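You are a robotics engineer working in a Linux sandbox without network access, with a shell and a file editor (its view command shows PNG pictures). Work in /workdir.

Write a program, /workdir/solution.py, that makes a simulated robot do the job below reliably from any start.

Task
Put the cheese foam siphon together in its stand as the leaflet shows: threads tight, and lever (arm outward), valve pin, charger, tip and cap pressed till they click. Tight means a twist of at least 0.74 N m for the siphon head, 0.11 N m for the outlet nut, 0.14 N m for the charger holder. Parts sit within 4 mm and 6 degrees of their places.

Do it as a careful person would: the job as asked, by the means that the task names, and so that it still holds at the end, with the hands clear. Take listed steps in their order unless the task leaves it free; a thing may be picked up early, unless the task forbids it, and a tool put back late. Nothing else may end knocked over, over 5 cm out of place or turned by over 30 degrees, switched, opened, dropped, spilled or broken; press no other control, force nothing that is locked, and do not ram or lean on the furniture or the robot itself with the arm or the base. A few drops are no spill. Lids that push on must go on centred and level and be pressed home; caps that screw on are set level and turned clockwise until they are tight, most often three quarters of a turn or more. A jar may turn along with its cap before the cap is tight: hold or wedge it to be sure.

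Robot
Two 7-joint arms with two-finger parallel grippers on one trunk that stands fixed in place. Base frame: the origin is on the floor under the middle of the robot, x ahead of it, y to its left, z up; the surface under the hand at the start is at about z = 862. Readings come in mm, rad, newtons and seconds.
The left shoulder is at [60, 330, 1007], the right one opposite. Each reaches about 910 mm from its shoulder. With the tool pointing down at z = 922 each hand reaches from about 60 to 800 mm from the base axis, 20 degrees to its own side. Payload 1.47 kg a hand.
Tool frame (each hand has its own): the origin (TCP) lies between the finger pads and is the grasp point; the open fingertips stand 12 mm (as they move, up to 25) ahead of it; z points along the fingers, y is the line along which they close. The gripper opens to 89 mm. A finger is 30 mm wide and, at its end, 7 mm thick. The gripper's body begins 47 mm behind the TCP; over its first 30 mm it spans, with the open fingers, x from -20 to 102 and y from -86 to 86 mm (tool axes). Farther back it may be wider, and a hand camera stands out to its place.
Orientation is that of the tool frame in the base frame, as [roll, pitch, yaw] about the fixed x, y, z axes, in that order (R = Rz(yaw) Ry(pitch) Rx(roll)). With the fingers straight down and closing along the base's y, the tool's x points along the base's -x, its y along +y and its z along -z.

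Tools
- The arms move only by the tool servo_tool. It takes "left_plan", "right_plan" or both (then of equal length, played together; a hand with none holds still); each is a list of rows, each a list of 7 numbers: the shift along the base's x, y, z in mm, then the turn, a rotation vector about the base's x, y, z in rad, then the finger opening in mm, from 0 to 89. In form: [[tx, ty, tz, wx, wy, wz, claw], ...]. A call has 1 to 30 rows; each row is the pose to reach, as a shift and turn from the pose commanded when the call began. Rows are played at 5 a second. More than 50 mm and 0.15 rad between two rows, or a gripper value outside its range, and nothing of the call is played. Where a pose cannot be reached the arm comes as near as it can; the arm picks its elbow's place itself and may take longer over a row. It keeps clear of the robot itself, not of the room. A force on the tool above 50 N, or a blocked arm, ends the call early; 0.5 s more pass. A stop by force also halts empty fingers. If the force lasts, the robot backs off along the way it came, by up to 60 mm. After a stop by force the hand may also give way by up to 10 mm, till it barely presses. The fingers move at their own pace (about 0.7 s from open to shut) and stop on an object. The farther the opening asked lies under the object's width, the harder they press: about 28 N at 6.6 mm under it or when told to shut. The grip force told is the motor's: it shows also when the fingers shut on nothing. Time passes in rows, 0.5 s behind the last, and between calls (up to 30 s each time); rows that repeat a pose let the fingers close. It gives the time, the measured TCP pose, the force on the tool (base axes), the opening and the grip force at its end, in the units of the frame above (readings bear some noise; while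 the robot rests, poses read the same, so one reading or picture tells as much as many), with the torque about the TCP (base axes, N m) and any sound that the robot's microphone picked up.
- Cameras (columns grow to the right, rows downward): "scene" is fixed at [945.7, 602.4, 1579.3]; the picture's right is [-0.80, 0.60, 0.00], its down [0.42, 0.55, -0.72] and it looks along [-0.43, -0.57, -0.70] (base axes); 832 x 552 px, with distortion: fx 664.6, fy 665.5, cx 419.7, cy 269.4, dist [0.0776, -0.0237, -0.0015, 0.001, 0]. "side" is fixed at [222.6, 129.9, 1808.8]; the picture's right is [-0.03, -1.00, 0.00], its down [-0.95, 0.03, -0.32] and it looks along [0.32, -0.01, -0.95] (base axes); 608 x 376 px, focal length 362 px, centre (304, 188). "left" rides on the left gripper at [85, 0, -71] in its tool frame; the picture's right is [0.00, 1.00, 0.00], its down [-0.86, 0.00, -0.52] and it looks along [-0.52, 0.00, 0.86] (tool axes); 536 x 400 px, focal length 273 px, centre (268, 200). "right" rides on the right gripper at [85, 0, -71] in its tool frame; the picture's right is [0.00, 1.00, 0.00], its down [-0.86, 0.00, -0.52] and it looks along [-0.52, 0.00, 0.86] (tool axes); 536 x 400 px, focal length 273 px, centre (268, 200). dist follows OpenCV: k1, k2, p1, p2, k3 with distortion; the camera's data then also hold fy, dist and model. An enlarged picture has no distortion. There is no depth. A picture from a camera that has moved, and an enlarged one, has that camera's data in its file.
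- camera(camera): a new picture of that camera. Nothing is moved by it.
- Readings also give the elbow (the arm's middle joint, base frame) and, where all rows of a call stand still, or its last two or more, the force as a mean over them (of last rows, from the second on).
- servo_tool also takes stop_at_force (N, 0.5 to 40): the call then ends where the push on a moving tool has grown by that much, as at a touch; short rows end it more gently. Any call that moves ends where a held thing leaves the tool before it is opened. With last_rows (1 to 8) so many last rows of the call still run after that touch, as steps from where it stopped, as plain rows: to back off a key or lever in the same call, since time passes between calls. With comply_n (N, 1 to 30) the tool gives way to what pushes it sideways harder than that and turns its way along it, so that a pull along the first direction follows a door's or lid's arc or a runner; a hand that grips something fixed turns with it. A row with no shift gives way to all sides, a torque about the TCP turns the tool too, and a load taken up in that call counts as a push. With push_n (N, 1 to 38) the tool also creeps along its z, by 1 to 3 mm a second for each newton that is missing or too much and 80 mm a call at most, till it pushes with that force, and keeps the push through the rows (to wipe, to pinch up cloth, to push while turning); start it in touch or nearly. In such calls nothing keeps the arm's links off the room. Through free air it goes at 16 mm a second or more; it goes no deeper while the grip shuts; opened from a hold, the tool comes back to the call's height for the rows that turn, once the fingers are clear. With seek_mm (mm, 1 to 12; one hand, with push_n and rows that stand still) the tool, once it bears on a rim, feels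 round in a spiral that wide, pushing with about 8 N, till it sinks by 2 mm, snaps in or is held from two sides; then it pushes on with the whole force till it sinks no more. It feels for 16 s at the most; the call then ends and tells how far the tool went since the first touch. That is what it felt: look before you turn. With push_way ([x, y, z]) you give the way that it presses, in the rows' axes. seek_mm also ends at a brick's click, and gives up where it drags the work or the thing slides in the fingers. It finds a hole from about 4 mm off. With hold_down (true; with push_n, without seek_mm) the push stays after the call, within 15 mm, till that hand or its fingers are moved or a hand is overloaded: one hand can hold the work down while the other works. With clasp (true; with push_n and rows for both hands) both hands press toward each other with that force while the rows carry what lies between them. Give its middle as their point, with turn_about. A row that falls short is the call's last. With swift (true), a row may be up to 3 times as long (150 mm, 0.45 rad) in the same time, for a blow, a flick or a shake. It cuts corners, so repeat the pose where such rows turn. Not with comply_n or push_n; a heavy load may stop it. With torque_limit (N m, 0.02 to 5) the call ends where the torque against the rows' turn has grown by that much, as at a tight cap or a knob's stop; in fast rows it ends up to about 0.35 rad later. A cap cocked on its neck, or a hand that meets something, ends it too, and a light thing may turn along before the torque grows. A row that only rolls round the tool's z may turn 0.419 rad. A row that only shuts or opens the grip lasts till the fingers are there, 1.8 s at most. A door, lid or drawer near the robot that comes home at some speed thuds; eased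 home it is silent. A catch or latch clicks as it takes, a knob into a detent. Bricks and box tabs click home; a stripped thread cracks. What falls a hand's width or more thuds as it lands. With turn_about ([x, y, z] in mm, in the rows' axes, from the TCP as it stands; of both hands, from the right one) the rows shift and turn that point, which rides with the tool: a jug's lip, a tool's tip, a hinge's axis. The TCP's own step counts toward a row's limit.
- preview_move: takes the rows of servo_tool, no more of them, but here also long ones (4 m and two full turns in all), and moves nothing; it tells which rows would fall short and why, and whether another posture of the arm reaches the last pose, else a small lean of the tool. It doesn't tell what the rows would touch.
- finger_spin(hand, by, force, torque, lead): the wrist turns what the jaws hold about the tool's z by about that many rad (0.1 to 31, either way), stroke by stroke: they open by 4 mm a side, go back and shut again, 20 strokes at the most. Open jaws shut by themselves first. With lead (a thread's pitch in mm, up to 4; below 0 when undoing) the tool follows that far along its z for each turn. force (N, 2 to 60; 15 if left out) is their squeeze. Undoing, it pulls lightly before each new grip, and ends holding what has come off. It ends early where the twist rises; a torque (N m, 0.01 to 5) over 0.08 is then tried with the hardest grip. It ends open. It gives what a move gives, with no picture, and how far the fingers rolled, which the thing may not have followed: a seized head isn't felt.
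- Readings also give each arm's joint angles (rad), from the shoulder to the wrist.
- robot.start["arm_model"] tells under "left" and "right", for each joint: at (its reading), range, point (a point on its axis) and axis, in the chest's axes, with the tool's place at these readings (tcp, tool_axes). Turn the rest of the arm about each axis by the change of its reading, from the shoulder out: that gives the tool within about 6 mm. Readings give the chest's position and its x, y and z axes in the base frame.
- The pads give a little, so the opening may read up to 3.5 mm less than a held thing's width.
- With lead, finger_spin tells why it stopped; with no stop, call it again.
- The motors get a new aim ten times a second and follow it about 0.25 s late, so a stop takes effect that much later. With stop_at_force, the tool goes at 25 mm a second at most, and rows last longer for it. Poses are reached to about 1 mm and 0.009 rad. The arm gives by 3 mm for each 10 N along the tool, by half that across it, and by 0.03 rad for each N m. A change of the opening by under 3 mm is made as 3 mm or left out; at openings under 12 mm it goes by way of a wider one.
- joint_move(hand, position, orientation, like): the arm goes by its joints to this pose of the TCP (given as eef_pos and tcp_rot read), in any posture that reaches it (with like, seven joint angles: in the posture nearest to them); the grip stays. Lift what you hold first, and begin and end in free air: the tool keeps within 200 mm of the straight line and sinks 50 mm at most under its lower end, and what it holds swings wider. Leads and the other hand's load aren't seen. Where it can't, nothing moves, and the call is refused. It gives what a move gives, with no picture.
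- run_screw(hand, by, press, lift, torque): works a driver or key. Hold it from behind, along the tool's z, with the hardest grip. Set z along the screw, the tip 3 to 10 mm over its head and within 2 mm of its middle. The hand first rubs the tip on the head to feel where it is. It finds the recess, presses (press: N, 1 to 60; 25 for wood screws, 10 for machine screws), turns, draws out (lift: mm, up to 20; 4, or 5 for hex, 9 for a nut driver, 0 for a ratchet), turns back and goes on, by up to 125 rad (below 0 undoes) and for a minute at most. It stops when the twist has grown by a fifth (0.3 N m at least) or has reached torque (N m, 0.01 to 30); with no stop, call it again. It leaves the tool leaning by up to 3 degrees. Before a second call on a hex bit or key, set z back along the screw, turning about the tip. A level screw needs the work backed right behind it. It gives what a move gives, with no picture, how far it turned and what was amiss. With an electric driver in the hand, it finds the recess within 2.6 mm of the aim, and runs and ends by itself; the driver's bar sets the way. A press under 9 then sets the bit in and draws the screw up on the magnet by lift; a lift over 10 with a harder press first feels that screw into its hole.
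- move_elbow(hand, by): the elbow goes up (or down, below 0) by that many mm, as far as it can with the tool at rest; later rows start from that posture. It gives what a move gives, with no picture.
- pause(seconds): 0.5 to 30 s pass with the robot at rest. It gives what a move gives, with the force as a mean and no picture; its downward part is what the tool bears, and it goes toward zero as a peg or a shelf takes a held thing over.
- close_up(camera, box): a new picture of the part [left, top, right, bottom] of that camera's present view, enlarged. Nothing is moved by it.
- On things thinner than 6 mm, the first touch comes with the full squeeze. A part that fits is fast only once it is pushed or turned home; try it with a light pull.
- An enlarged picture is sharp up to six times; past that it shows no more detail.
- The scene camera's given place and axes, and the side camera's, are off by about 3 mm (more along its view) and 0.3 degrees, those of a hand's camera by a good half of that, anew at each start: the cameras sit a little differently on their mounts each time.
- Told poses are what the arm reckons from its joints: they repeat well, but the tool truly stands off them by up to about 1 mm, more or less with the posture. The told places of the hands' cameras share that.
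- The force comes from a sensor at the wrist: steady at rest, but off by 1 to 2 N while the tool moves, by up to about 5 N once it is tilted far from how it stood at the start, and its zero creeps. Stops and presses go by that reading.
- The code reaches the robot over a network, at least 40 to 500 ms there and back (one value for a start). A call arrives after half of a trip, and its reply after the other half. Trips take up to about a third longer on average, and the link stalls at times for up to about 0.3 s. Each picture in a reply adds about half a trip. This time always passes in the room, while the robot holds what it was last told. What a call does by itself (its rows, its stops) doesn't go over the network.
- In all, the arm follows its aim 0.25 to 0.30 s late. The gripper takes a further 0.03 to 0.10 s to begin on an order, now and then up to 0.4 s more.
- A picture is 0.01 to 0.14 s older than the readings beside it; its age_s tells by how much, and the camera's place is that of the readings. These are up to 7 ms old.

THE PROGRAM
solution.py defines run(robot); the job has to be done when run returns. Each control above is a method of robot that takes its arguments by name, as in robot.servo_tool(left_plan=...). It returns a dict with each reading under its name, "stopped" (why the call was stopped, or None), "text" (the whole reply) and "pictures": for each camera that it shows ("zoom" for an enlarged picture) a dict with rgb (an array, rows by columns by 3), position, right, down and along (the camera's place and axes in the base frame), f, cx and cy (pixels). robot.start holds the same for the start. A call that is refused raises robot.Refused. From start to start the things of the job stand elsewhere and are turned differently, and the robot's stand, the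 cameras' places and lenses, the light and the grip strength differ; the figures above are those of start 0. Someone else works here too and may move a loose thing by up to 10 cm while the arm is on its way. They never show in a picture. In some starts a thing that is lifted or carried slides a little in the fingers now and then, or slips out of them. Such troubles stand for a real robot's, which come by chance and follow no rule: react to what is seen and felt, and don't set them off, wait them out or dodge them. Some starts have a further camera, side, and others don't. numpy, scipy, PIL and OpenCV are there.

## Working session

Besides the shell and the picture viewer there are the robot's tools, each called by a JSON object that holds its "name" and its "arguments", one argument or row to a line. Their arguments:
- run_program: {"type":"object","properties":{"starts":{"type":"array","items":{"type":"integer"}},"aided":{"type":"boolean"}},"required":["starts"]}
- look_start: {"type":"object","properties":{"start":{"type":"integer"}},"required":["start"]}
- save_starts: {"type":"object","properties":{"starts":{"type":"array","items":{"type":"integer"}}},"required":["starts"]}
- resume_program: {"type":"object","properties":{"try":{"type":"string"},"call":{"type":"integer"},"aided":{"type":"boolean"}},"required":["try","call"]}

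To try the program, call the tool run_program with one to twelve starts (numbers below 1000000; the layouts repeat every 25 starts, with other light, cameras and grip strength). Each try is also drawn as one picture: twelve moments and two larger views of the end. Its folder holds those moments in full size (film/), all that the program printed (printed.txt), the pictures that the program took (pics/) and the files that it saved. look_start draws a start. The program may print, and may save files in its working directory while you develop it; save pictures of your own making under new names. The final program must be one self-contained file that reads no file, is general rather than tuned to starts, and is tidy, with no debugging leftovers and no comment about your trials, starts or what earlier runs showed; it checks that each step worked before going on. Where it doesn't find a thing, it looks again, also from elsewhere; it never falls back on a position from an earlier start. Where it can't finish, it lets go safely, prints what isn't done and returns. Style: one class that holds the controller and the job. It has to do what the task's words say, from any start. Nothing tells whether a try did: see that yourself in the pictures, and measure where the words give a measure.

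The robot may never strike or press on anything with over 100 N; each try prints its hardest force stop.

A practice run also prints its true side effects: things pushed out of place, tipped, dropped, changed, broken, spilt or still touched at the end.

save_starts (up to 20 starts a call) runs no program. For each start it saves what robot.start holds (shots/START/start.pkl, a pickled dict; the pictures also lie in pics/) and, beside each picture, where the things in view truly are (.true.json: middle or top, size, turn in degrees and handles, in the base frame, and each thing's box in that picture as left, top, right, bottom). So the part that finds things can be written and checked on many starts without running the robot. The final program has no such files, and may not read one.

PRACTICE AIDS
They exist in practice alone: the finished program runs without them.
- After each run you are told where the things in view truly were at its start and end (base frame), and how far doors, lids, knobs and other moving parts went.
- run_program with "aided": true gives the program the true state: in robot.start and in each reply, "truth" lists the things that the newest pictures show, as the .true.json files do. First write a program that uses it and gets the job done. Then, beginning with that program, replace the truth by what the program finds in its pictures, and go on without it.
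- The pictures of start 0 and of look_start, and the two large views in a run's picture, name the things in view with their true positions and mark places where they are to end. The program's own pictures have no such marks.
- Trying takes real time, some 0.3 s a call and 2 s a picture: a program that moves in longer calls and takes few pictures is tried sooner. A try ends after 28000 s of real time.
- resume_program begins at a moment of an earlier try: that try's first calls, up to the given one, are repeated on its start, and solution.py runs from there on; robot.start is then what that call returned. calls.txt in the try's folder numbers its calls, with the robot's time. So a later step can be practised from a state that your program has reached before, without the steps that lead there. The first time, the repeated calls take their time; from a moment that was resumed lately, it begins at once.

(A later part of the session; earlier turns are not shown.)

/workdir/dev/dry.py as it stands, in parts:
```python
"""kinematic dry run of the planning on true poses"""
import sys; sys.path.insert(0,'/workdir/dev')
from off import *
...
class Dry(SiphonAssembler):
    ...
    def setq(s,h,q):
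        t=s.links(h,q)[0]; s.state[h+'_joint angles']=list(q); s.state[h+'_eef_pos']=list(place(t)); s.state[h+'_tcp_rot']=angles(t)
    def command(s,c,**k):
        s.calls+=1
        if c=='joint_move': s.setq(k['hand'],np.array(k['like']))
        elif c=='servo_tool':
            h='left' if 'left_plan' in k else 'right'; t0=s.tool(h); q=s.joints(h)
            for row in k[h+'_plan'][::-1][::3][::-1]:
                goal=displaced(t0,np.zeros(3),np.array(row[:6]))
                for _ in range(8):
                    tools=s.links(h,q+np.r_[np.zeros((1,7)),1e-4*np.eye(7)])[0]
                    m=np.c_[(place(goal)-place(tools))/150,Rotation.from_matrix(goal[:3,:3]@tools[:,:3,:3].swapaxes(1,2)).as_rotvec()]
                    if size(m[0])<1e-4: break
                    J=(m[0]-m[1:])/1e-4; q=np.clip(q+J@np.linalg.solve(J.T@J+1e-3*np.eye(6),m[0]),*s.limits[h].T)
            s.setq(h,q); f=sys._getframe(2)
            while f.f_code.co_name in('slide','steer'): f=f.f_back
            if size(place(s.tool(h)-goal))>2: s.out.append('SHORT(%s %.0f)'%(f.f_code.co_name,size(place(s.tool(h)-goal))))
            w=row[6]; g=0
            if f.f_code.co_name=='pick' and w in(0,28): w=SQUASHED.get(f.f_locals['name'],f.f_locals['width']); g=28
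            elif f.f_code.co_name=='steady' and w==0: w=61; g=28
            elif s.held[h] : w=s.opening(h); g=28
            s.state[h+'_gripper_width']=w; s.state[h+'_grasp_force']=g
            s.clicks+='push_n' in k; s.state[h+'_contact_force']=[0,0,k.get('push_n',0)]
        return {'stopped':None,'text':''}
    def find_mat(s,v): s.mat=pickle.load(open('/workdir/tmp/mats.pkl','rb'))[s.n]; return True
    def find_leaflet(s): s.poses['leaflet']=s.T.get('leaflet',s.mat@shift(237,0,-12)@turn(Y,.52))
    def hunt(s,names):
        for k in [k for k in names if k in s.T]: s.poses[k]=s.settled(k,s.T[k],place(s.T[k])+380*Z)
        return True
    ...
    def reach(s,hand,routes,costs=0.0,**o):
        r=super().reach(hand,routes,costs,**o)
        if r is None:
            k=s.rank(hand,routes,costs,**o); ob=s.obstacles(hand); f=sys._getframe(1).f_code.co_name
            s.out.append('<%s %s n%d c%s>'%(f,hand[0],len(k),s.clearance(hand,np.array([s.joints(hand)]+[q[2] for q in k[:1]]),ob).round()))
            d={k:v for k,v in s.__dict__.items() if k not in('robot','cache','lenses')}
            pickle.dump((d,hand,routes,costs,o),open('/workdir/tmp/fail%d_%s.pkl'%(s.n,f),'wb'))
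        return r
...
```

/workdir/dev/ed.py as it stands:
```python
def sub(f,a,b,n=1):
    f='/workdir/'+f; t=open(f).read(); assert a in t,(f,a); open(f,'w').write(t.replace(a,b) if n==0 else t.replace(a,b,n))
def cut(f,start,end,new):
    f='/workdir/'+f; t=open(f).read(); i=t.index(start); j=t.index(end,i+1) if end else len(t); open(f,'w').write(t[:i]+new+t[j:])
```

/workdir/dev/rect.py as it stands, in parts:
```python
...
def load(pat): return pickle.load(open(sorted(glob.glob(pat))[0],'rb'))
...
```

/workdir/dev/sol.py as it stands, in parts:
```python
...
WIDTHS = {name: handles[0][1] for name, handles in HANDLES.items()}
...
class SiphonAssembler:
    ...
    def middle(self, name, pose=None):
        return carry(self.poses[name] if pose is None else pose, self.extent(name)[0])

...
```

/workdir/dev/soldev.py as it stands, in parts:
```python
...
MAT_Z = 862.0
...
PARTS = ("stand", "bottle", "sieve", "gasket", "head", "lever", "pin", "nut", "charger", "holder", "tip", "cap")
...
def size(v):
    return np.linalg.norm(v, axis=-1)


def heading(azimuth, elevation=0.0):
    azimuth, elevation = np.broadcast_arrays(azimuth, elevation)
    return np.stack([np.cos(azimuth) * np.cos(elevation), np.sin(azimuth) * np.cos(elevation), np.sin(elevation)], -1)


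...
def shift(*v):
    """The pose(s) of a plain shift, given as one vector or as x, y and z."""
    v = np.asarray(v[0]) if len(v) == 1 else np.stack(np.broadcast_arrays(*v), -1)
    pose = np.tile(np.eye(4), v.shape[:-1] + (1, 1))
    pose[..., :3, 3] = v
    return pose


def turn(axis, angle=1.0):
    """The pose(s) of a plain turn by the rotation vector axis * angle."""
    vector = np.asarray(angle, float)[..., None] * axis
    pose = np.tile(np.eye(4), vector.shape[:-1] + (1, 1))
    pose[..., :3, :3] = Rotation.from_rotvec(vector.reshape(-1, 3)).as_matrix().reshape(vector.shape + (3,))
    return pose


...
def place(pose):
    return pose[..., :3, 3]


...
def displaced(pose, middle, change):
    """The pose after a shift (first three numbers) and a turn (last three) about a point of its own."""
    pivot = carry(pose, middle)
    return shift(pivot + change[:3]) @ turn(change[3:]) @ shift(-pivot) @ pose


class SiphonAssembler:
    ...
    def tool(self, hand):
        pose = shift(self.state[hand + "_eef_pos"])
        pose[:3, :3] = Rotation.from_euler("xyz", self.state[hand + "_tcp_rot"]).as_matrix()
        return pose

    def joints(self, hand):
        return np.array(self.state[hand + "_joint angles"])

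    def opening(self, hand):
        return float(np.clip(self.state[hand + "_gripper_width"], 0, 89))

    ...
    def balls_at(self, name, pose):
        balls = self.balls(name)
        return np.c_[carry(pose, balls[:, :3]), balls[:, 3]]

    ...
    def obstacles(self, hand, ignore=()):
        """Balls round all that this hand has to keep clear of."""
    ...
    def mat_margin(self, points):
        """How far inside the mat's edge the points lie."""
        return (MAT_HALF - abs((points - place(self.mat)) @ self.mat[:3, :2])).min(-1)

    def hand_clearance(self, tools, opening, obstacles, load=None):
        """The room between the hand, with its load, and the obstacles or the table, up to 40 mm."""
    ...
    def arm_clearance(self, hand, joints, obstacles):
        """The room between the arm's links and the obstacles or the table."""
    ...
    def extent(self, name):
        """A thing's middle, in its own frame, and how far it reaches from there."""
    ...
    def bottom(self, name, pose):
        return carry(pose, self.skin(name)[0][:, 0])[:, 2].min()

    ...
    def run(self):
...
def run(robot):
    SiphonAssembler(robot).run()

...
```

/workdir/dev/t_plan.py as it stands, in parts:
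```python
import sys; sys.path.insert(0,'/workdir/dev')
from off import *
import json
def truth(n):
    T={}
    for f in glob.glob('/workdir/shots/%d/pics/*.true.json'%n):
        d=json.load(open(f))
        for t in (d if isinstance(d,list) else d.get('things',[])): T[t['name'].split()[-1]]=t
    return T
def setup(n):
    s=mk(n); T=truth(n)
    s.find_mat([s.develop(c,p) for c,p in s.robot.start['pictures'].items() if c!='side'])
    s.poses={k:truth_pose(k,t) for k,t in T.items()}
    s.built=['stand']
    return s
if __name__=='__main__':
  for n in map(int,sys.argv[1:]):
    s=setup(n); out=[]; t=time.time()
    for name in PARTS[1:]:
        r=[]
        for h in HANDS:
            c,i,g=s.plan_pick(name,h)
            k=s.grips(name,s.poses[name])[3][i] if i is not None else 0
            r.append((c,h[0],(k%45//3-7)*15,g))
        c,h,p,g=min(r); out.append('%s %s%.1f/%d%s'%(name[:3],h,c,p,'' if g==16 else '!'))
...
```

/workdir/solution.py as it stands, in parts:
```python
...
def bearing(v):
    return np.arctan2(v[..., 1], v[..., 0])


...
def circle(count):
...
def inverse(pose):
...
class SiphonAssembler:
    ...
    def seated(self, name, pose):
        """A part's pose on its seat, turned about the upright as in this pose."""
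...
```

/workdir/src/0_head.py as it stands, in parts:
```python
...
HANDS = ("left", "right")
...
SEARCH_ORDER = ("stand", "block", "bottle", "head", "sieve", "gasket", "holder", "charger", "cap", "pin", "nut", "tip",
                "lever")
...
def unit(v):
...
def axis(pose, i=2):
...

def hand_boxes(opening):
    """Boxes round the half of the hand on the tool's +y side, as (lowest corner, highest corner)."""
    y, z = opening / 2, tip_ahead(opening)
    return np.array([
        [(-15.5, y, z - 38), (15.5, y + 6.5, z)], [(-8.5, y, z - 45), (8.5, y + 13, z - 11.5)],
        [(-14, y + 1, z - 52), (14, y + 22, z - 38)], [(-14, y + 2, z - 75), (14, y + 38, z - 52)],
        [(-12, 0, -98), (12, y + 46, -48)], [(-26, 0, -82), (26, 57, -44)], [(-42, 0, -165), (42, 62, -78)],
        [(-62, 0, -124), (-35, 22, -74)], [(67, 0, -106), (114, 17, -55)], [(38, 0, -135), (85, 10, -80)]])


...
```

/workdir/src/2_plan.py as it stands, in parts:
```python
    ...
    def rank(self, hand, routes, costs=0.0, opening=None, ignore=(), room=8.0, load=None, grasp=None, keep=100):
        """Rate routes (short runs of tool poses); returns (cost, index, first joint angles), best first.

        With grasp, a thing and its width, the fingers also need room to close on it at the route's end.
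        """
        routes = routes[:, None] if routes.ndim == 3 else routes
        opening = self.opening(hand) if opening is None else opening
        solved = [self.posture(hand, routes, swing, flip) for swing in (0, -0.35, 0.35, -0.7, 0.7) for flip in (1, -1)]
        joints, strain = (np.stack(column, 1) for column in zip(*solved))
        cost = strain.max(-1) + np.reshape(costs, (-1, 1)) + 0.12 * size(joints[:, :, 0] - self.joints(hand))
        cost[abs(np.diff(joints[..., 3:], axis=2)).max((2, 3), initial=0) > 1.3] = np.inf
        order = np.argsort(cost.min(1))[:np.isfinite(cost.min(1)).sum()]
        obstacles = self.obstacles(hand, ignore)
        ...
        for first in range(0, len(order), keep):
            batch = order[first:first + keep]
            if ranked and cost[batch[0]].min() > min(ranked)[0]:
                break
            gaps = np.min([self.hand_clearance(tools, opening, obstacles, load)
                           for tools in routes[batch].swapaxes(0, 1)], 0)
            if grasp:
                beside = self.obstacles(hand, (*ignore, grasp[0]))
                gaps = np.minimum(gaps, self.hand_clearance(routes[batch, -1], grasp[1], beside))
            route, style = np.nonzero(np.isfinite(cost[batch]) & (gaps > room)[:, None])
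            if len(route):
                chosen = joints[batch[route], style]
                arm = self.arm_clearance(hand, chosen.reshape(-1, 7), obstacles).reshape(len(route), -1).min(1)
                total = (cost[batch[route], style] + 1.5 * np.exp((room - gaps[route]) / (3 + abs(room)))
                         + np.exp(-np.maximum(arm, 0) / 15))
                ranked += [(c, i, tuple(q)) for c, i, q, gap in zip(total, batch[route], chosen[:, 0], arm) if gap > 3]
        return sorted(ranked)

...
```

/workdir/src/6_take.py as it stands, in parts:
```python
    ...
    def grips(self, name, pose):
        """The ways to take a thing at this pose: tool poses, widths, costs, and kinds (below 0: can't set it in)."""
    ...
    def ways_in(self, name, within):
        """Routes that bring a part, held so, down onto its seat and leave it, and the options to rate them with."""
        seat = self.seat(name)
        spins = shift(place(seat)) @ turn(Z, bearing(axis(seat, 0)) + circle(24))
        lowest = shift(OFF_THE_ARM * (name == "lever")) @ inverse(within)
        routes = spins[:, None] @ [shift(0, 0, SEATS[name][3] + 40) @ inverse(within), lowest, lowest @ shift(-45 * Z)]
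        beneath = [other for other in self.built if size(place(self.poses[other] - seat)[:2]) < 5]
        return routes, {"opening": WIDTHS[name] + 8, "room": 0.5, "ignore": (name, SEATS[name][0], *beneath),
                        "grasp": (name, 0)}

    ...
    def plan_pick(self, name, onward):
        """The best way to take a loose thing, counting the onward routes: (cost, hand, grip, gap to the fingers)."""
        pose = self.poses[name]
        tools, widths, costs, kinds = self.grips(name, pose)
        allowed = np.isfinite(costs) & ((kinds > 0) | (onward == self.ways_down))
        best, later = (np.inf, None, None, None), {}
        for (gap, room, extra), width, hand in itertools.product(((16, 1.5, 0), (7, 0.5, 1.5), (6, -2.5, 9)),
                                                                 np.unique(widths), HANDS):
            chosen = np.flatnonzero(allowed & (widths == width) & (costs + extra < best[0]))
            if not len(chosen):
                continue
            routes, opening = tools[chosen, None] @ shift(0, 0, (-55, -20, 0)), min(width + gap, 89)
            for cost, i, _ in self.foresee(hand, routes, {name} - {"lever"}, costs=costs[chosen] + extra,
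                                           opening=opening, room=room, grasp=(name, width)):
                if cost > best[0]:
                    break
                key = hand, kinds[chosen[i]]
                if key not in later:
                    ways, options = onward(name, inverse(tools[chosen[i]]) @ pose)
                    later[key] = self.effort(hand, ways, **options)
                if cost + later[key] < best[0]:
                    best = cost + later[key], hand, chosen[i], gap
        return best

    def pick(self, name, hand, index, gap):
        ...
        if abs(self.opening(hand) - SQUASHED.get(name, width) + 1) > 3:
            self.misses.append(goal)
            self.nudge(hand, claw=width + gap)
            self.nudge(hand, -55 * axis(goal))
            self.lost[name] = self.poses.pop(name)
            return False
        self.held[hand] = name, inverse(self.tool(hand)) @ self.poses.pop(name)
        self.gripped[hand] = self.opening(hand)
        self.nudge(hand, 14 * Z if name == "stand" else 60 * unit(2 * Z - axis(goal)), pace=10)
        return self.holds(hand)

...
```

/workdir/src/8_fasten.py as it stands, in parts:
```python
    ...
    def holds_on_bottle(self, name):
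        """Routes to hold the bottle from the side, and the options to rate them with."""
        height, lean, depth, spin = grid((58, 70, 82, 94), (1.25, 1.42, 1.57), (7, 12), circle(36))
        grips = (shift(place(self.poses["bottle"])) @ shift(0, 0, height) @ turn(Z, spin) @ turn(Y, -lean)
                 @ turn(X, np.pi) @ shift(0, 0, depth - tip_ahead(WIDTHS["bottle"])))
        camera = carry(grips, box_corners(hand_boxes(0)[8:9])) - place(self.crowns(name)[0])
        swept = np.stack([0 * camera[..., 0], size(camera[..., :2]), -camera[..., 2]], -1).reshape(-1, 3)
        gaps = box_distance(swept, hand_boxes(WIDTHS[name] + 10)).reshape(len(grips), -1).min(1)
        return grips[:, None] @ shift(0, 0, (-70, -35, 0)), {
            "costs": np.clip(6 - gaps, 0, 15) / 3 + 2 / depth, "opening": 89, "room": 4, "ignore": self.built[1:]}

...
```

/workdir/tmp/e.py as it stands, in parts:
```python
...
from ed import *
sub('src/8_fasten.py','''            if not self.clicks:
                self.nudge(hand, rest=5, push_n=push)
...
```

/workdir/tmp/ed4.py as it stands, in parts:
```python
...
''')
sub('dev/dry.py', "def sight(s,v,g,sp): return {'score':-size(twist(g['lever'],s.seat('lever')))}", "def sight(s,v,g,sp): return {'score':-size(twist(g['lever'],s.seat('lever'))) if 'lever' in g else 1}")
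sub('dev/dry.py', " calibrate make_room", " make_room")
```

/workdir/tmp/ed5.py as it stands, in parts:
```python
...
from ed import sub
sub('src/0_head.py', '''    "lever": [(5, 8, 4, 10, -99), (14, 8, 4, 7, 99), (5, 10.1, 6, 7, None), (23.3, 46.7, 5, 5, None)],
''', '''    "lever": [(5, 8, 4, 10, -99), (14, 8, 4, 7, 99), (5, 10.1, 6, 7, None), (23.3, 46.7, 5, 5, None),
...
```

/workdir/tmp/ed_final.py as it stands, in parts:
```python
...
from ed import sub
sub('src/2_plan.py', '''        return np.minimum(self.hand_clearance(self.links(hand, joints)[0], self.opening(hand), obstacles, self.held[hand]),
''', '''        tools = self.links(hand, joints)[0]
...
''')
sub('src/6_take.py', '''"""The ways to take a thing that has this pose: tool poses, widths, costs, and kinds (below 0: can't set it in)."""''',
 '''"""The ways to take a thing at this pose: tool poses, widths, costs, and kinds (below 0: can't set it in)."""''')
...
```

```bash
cd /workdir; cat > dev/audit.py <<'EOF'
"""dry run with an audit of all servo moves against the model; N = layout + 25*seed (seed>0: random head yaw, one moved part)"""
import sys; sys.path.insert(0,'/workdir/dev')
from dry import *
import io, contextlib
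class Audit(Dry):
    def __init__(s,n):
        super().__init__(n%25); s.rng=np.random.default_rng(n); s.seed=n//25; s.last=None; s.seen=set(); s.turned=False
    def hunt(s,names,ruled_out=()):
        if ruled_out: return False
        r=super().hunt(names)
        if s.seed and len(names)>1:
            for name in s.rng.choice(PARTS[1:],2,replace=False):
                old=s.poses.pop(name); s.poses[name]=old
                for _ in range(50):
                    p=shift(s.rng.uniform(20,100)*heading(s.rng.uniform(0,7)))@displaced(old,s.extent(name)[0],np.r_[0,0,0,0,0,s.rng.uniform(-1,1)])
                    p=shift((MAT_Z-s.bottom(name,p))*Z)@p; b=s.balls_at(name,p)
                    o=np.concatenate([s.balls_at(k,q) for k,q in s.poses.items() if k!=name])
                    if s.mat_margin(b[:,:3]).min()>10 and (cdist(b[:,:2],o[:,:2])-b[:,3:]-o[:,3]).min()>12: s.poses[name]=s.T[name]=p; break
        return r
    def read_turn(s,*a):
        if s.seed and not s.turned: s.poses['head']=s.poses['head']@turn(Z,s.rng.uniform(0,7)); s.turned=True
        return True
    def park(s,hand,insist=True):
        if sys._getframe(1).f_code.co_name=='set_jaws': s.out.append('jaws(%s %s)'%(sys._getframe(2).f_code.co_name,s.built[-1:][0][:3] if s.built else ''))
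        return super().park(hand,insist)
    def command(s,c,**k):
        if c!='servo_tool': return Dry.command(s,c,**k)
        h='left' if 'left_plan' in k else 'right'; t0=s.tool(h); w0=s.opening(h); q0=s.joints(h)
        f=sys._getframe(2)
        while f.f_code.co_name in('slide','steer','roll'): f=f.f_back
        who=f.f_code.co_name; name=f.f_locals.get('name'); L=f.f_locals
        s.caller=f; r=Dry.command(s,c,**k); w1=s.opening(h); row=np.array(k[h+'_plan'][-1][:6])
        if who=='let_go' and name is None: ok={'bottle'} if f.f_back.f_code.co_name=='screw' else {'lever'}
        else: ok={'steady':{'bottle'},'point_lever':{'lever'},'turn_siphon':{'head'},'screw':{name},'set_jaws':set()}.get(who,{name})
        for share in np.linspace(0,1,7)[1:]:
            t=displaced(t0,np.zeros(3),row*share)[None]; w=w0+share*(w1-w0)
            things={k:s.balls_at(k,p) for k,p in s.poses.items()}
            keep=s.poses; s.poses={}; things['other']=s.obstacles(h); s.poses=keep
            for thing,b in things.items():
                if size(b[:,:3]-place(t[0])).min()>260: continue
                g=s.hand_clearance(t,w,b)[0]
                if g<(-1.5 if thing not in ok else -5) and g<s.hand_clearance(t,w,np.array([[0,0,0,1.]]))[0]-1e-6 and (who,name,thing) not in s.seen:
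                    s.seen.add((who,name,thing)); s.out.append('HIT(%s %s>%s %.0f)'%(who,name,thing,g))
                if s.held[h] and thing not in s.built and thing!='other':
                    a=s.balls_at(s.held[h][0],t[0]@s.held[h][1]); g=(cdist(a[:,:3],b[:,:3])-a[:,3:]-b[:,3]).min()
                    if g<-2 and ('load',who,name,thing) not in s.seen: s.seen.add(('load',who,name,thing)); s.out.append('LOAD(%s %s>%s %.0f)'%(who,name,thing,g))
        g=s.arm_clearance(h,s.joints(h)[None],s.obstacles(h))[0]
        if g<-8 and ('arm',who,name) not in s.seen: s.seen.add(('arm',who,name)); s.out.append('ARM(%s %s %.0f)'%(who,name,g))
        return r
for n in map(int,sys.argv[1:]):
    s=Audit(n); t=time.time(); buf=io.StringIO()
    try:
        with contextlib.redirect_stdout(buf): s.run()
    except Exception: traceback.print_exc(-1,file=sys.stdout)
    print(n,' '.join(s.out),*[l for l in buf.getvalue().split('\n') if l and not l.startswith('The ')],'c',s.calls,flush=True)
EOF
python3 - <<'EOF'
import sys; sys.path.insert(0,'/workdir/dev')
from ed import sub
sub('dev/dry.py',"s.setq(h,q); f=sys._getframe(2)\n","s.setq(h,q); f=getattr(s,'caller',None) or sys._getframe(2)\n")
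sub('dev/dry.py',"def hunt(s,names):","def hunt(s,names,ruled_out=()):")
EOF
cat > dev/auditall <<'EOF'
#!/bin/bash
cd /workdir; cat src/*.py dev/hook.py > dev/soldev.py; export OMP_NUM_THREADS=1 OPENBLAS_NUM_THREADS=1
echo "$@" | xargs -n1 -P2 python3 dev/audit.py > tmp/audit.txt 2>&1
sed 's/| [a-z]* [lr][0-4]\.[0-9]\/[-0-9]* /./g' tmp/audit.txt | cut -c1-520
EOF
chmod +x dev/auditall; time dev/auditall 21 46 0 27 30 33
```

```text
46 [486. -33.] ...HIT(pick gasket>gasket -5) HIT(let_go gasket>gasket -5) ...HIT(set_in pin>head -2) HIT(let_go pin>head -2) ..HIT(lower charger>nut -2) HIT(set_in charger>nut -2) jaws(bring cha) ...c 488
21 [486. -33.] ...HIT(pick gasket>gasket -5) HIT(let_go gasket>gasket -5) ..HIT(turn_siphon None>head -6) HIT(turn_siphon None>sieve -4) HIT(turn_siphon None>gasket -4) HIT(turn_siphon None>bottle -2) .HIT(set_in pin>head -2) HIT(let_go pin>head -2) .....c 488
27 [518. -85.] ...HIT(pick gasket>gasket -5) HIT(let_go gasket>gasket -5) ..HIT(turn_siphon None>head -6) HIT(turn_siphon None>sieve -4) HIT(turn_siphon None>gasket -4) HIT(turn_siphon None>bottle -2) .HIT(set_in pin>head -2) HIT(let_go pin>head -2) .| cha r3.4/-90! ...c 483
0 ...HIT(pick gasket>gasket -5) HIT(let_go gasket>gasket -5) ...HIT(set_in pin>head -2) HIT(let_go pin>head -2) .....c 453
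33 ~tip l1.7/90 [514. -80.] ...HIT(pick gasket>gasket -5) HIT(lower gasket>sieve -2) HIT(let_go gasket>sieve -2) HIT(let_go gasket>gasket -5) ..HIT(turn_siphon None>head -6) HIT(turn_siphon None>sieve -4) HIT(turn_siphon None>gasket -4) HIT(turn_siphon None>bottle -2) .HIT(set_in pin>head -2) HIT(let_go pin>head -2) .....c 491
30 [480. -24.] ...HIT(pick gasket>gasket -5) HIT(let_go gasket>gasket -5) .| lev -inf/0! ~lev r4.2/5090 ..HIT(set_in pin>head -2) HIT(let_go pin>head -2) .....c 479
real	4m16.866s
user	8m6.855s
sys	0m11.463s
```

```bash
cd /workdir; python3 - <<'EOF'
import sys; sys.path.insert(0,'/workdir/dev')
from ed import sub
sub('src/2_plan.py','''        With grasp, a thing and its width, the fingers also need room to close on it at the route's end.
''','''        With grasp, a thing and some widths, the fingers also need room to close so far at the route's last poses.
''')
sub('src/2_plan.py','''                gaps = np.minimum(gaps, self.hand_clearance(routes[batch, -1], grasp[1], beside))
''','''                for pose, width in enumerate(grasp[1:], 1 - len(grasp)):
                    gaps = np.minimum(gaps, self.hand_clearance(routes[batch, pose], width, beside))
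''')
sub('src/6_take.py','''"grasp": (name, 0)}''','''"grasp": (name, WIDTHS[name], 0)}''')
sub('dev/audit.py',"                if size(b[:,:3]-place(t[0])).min()>260: continue\n","                if size(b[:,:3]-place(t[0])).min()>260 or (name,thing) in(('gasket','gasket'),('gasket','sieve')) or who=='turn_siphon' and thing in PARTS[:5] or (name,thing)==('pin','head') and who in('set_in','let_go'): continue\n")
EOF
dev/mk; (dev/auditall 46 $(seq 50 74) $(seq 75 99) > tmp/audit1.txt 2>&1; echo done >> tmp/audit1.txt) 
```

```text
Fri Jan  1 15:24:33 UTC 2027
Still running in the background as job /tmp/bash_jobs.1000/1c6a0eed5031 (pid 3610).
```

```bash
cd /workdir; sed -E 's/~[a-z]{3} [lr][0-9.]+\/[-0-9]+!? /~/g; s/\[[-0-9. ]+\] //' tmp/audit1.txt | cut -c1-330
```

```text
50 ...........c 460
46 ...........c 485
51 ...........c 481
52 ~.......| cha -inf/0! ~.HIT(set_in charger>nut -2) jaws(bring cha) ...c 525
53 ...........c 465
54 ~...........c 474
56 .......| cha -inf/0! ~cha -inf/0! FAIL-make_room | cha -inf/0! ~cha -inf/0! FAIL-make_room | cha -inf/0! ~cha -inf/0! FAIL-make_room | cha -inf/0! ~cha -inf/0! FAIL-make_room | cha -inf/0! Not fitted: charger, holder, tip, cap c 283
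55 ....| lev -inf/0! ~......HIT(set_in tip>nut -2) .c 485
57 ....| lev r4.7/-75! ......c 462
58 ~....| lev -inf/0! ~.....HIT(steady holder>lever -4) HIT(let_go None>lever -4) .HIT(set_in tip>nut -2) .c 504
60 .....| pin -inf/0! ~......c 473
59 ~~......jaws(bring pin) ...| tip r5.9/105 .c 516
61 ~~jaws(pick ) ....| lev -inf/0! ~......HIT(set_in tip>nut -2) .c 531
62 ....| lev -inf/0! ~.......c 488
63 ...........c 434
64 ....| lev -inf/0! ~......HIT(set_in tip>nut -2) .c 477
65 ~~...........c 505
66 ~.........| tip -inf/0! ~..c 498
68 ~.....| pin -inf/0! ~....| tip r6.4/90 ~.HIT(set_in tip>nut -2) .c 518
67 ~~....| lev -inf/0! ~.......c 529
69 ...........SHORT(press 3) c 470
70 ~...........c 491
71 .......| cha l5.4/-90 ..HIT(set_in tip>nut -2) .c 501
72 ...........c 462
73 .......| cha l5.3/-105! ...c 464
74 ~.....| pin -inf/0! ~......c 480
75 .......HIT(lower nut>head -2) HIT(let_go nut>head -2) ....c 473
76 ..........HIT(set_in tip>nut -2) .c 460
77 .......| cha -inf/0! ~.HIT(set_in charger>nut -2) jaws(bring cha) ...c 511
78 ..........HIT(set_in tip>nut -2) .c 448
79 ~..........HIT(set_in tip>nut -2) .c 462
80 ....| lev -inf/0! ~.......c 501
81 ....| lev -inf/0! ~...| cha -inf/0! ~cha -inf/0! FAIL-make_room | cha -inf/0! ~cha -inf/0! FAIL-make_room | cha -inf/0! ~cha -inf/0! FAIL-make_room | cha -inf/0! ~cha -inf/0! FAIL-make_room | cha -inf/0! Not fitted: charger, holder, tip, cap c 304
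82 ....| lev r4.7/-75! ......c 449
83 ~..........HIT(set_in tip>nut -2) .c 500
84 ~........HIT(set_in charger>nut -2) HIT(let_go charger>nut -3) jaws(bring cha) ...c 475
85 .....| pin -inf/0! ~...jaws(bring cha) ..HIT(set_in tip>nut -2) .c 471
Traceback (most recent call last):
  File "/workdir/dev/dry.py", line 50, in reach
    pickle.dump((d,hand,routes,costs,o),open('/workdir/tmp/fail%d_%s.pkl'%(s.n,f),'wb'))
    ~~~~~~~~~~~^^^^^^^^^^^^^^^^^^^^^^^^^^^^^^^^^^^^^^^^^^^^^^^^^^^^^^^^^^^^^^^^^^^^^^^^^
TypeError: cannot pickle 'frame' object
86 ~~.....<line_up r n0 c[40.]> c 219
87 ...........c 454
88 ...........c 447
89 ~....| lev -inf/0! ~......HIT(set_in tip>nut -2) .c 507
90 ~..........HIT(set_in tip>nut -2) .c 484
91 ........HIT(set_in charger>nut -2) HIT(let_go charger>nut -2) ...c 470
92 ~~~....| lev -inf/0! ~......HIT(set_in tip>nut -2) .c 535
93 ....| lev -inf/0! ~......HIT(set_in tip>nut -2) .c 497
94 ...........SHORT(press 2) c 484
95 ~...........c 500
96 ..........HIT(set_in tip>nut -2) .c 467
97 ...........c 454
98 .......| cha r4.7/90! ...c 472
99 ~~..........HIT(pick tip>lever -4) .c 482
done
```

```bash
cd /workdir; python3 - <<'EOF'
import sys; sys.path.insert(0,'/workdir/dev')
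from ed import sub
sub('src/8_fasten.py','"room": 4, "ignore": self.built[1:]}','"room": 4, "ignore": ("bottle",)}')
sub('src/0_head.py','''def hand_boxes(opening):''','''def lifted(tool):
    """The tool's pose once it has lifted what it has gripped."""
    return shift(60 * unit(2 * Z - axis(tool))) @ tool


def hand_boxes(opening):''')
sub('src/6_take.py','''            routes, opening = tools[chosen, None] @ shift(0, 0, (-55, -20, 0)), min(width + gap, 89)
''','''            routes, opening = tools[chosen, None] @ shift(0, 0, (-55, 0, -20, 0)), min(width + gap, 89)
            routes[:, 1] = lifted(routes[:, 1])
''')
sub('src/6_take.py','''14 * Z if name == "stand" else 60 * unit(2 * Z - axis(goal)), pace=10)''','''14 * Z if name == "stand" else place(lifted(goal) - goal), pace=10)''')
sub('dev/dry.py',"if k not in('robot','cache','lenses')}","if k not in('robot','cache','lenses','caller','rng')}")
sub('dev/audit.py',"for n in map(int,sys.argv[1:]):","for n in map(int,sys.argv[1:]*(__name__=='__main__')):")
sub('dev/audit.py',"if g<(-1.5 if thing not in ok else -5)","if g<(-1.5-4*(who=='set_in') if thing not in ok else -5)")
EOF
dev/mk; cat > dev/t6.py <<'EOF'
import sys; sys.path.insert(0,'/workdir/dev')
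from audit import *
s=Audit(6); s.find_mat(0); s.find_leaflet(); s.hunt(SEARCH_ORDER); s.site=place(s.poses['stand'])
p=s.poses['charger']; print(p, s.middle('charger'), 'margin',s.mat_margin(s.balls_at('charger',p)[:,:3]).round(), s.T['charger'])
print('leaflet',s.poses['leaflet'], 'leaflet' in s.T)
for k,q in s.poses.items():
    if k!='charger': print(k, round(s.gaps(s.middle('charger')[None],k,q)[0].min()),end='; ')
tools,w,c,k=s.grips('charger',p); print(np.isfinite(c).sum(), [size(s.middle('charger')-s.shoulder[h]) for h in HANDS])
print(s.plan_pick('charger',s.ways_down),s.plan_pick('charger',s.ways_in) if 0 else '')
EOF
export OMP_NUM_THREADS=1; python3 dev/t6.py & python3 dev/audit.py 86; wait; ls shots; cat shots/6/pics/*scene*true.json | python3 -c "
import json,sys
for t in (lambda d: d if isinstance(d,list) else d.get('things',d))(json.load(sys.stdin)):
    if 'charger' in t['name'] or 'leaflet' in t['name']: print(t)"
```

```text
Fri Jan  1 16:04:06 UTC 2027
[[  -0.     -0.67   -0.74  666.15]
 [   0.     -0.74    0.67 -363.74]
 [  -1.     -0.      0.    858.9 ]
 [   0.      0.      0.      1.  ]] [ 642.77 -342.7   858.9 ] margin [-100. -100. -100.  -96.  -94.  -91.  -84.  -84.  -84.  -84.  -78.  -78.  -78.  -78.  -78.  -78.  -78.  -78.  -78.  -78.  -67.  -62.  -57.  -52.  -41.  -41.  -41.  -40.
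  -41.  -41.  -41.  -40.  -38.  -38.  -38.  -38.  -38.  -38.] [[  -0.     -0.67   -0.74  666.15]
 [   0.     -0.74    0.67 -363.75]
 [  -1.      0.      0.    859.  ]
 [   0.      0.      0.      1.  ]]
leaflet [[   0.61    0.71    0.35  719.5 ]
 [  -0.61    0.71   -0.35 -238.29]
 [  -0.5     0.      0.87  850.  ]
 [   0.      0.      0.      1.  ]] False
leaflet -5; stand 337; block 145; bottle 281; head 352; sieve 184; gasket 262; holder 220; cap 311; pin 294; nut 109; tip 308; lever 224; 706 [np.float64(902.3079078477522), np.float64(601.387261627385)]
(inf, None, None, None) 
86 ~bot l3.5/60 ~cha r5.0/-75 [ 432. -118.] | bot r0.4/-60 | sie r0.4/0 | gas l0.8/0 | hea l0.8/0 | lev r3.3/-90 <line_up r n0 c[40.]> FAIL-line_up <line_up r n0 c[40.]> FAIL-line_up <line_up r n0 c[40.]> FAIL-line_up | lev r2.0/-90 | pin r1.5/90 | nut r1.0/-90 | cha l3.7/75 | hol l0.5/-90 | tip r0.8/-90 | cap r0.8/0 c 540
0
1
10
11
12
13
14
15
16
17
18
19
2
20
21
22
23
24
3
4
5
6
7
8
9
{'name': 'gas charger', 'centre': [642.0, -342.0, 859.0], 'size': [18.0, 18.0, 65.0], 'yaw': -42.0, 'tilt': 90, 'foot_top_z': [848.0, 870.0], 'box': [674, 292, 697, 318]}
{'name': 'charger holder', 'centre': [430.0, -204.0, 875.0], 'size': [27.0, 27.0, 77.0], 'yaw': 112.0, 'tilt': 90, 'foot_top_z': [862.0, 889.0], 'box': [526, 393, 595, 420]}
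```

```bash
cd /workdir; python3 - <<'EOF'
import sys; sys.path.insert(0,'/workdir/dev')
from ed import sub
sub('src/6_take.py','''        spins = shift(place(seat)) @ turn(Z, bearing(axis(seat, 0)) + circle(24))
''','''        pivot = shift(place(self.poses["head"] if name == "lever" else seat))
        spins = pivot @ turn(Z, circle(24)) @ inverse(pivot) @ self.seated(name, seat)
''')
EOF
dev/mk
dev/auditall 86 58 99 84 117 118 122 124 102 123 | sed -E 's/~[a-z]{3} [lr][0-9.]+\/[-0-9]+!? /~/g; s/\[[-0-9. ]+\] //' | cut -c1-330; awk 'length>120' solution.py | wc -l
```

```text
58 ~....| lev -inf/0! ~.......c 512
86 ~~...........c 512
99 ~~...........c 481
84 ~........HIT(let_go charger>nut -3) jaws(bring cha) ...c 476
117 ~~....| lev -inf/0! ~....HIT(let_go charger>nut -2) ...c 520
118 ....| lev -inf/0! ~.......c 487
122 ...........c 474
124 ~.....| pin -inf/0! ~...HIT(let_go charger>nut -2) ...c 484
102 ~.......| cha -inf/0! ~....c 516
123 ...........c 468
0
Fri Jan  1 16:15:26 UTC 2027
```

```bash
cd /workdir; dev/mk; cp solution.py tmp/final_v5.py; rm -rf tmp/src_v5; cp -r src tmp/src_v5
```

```text
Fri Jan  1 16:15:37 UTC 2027
```

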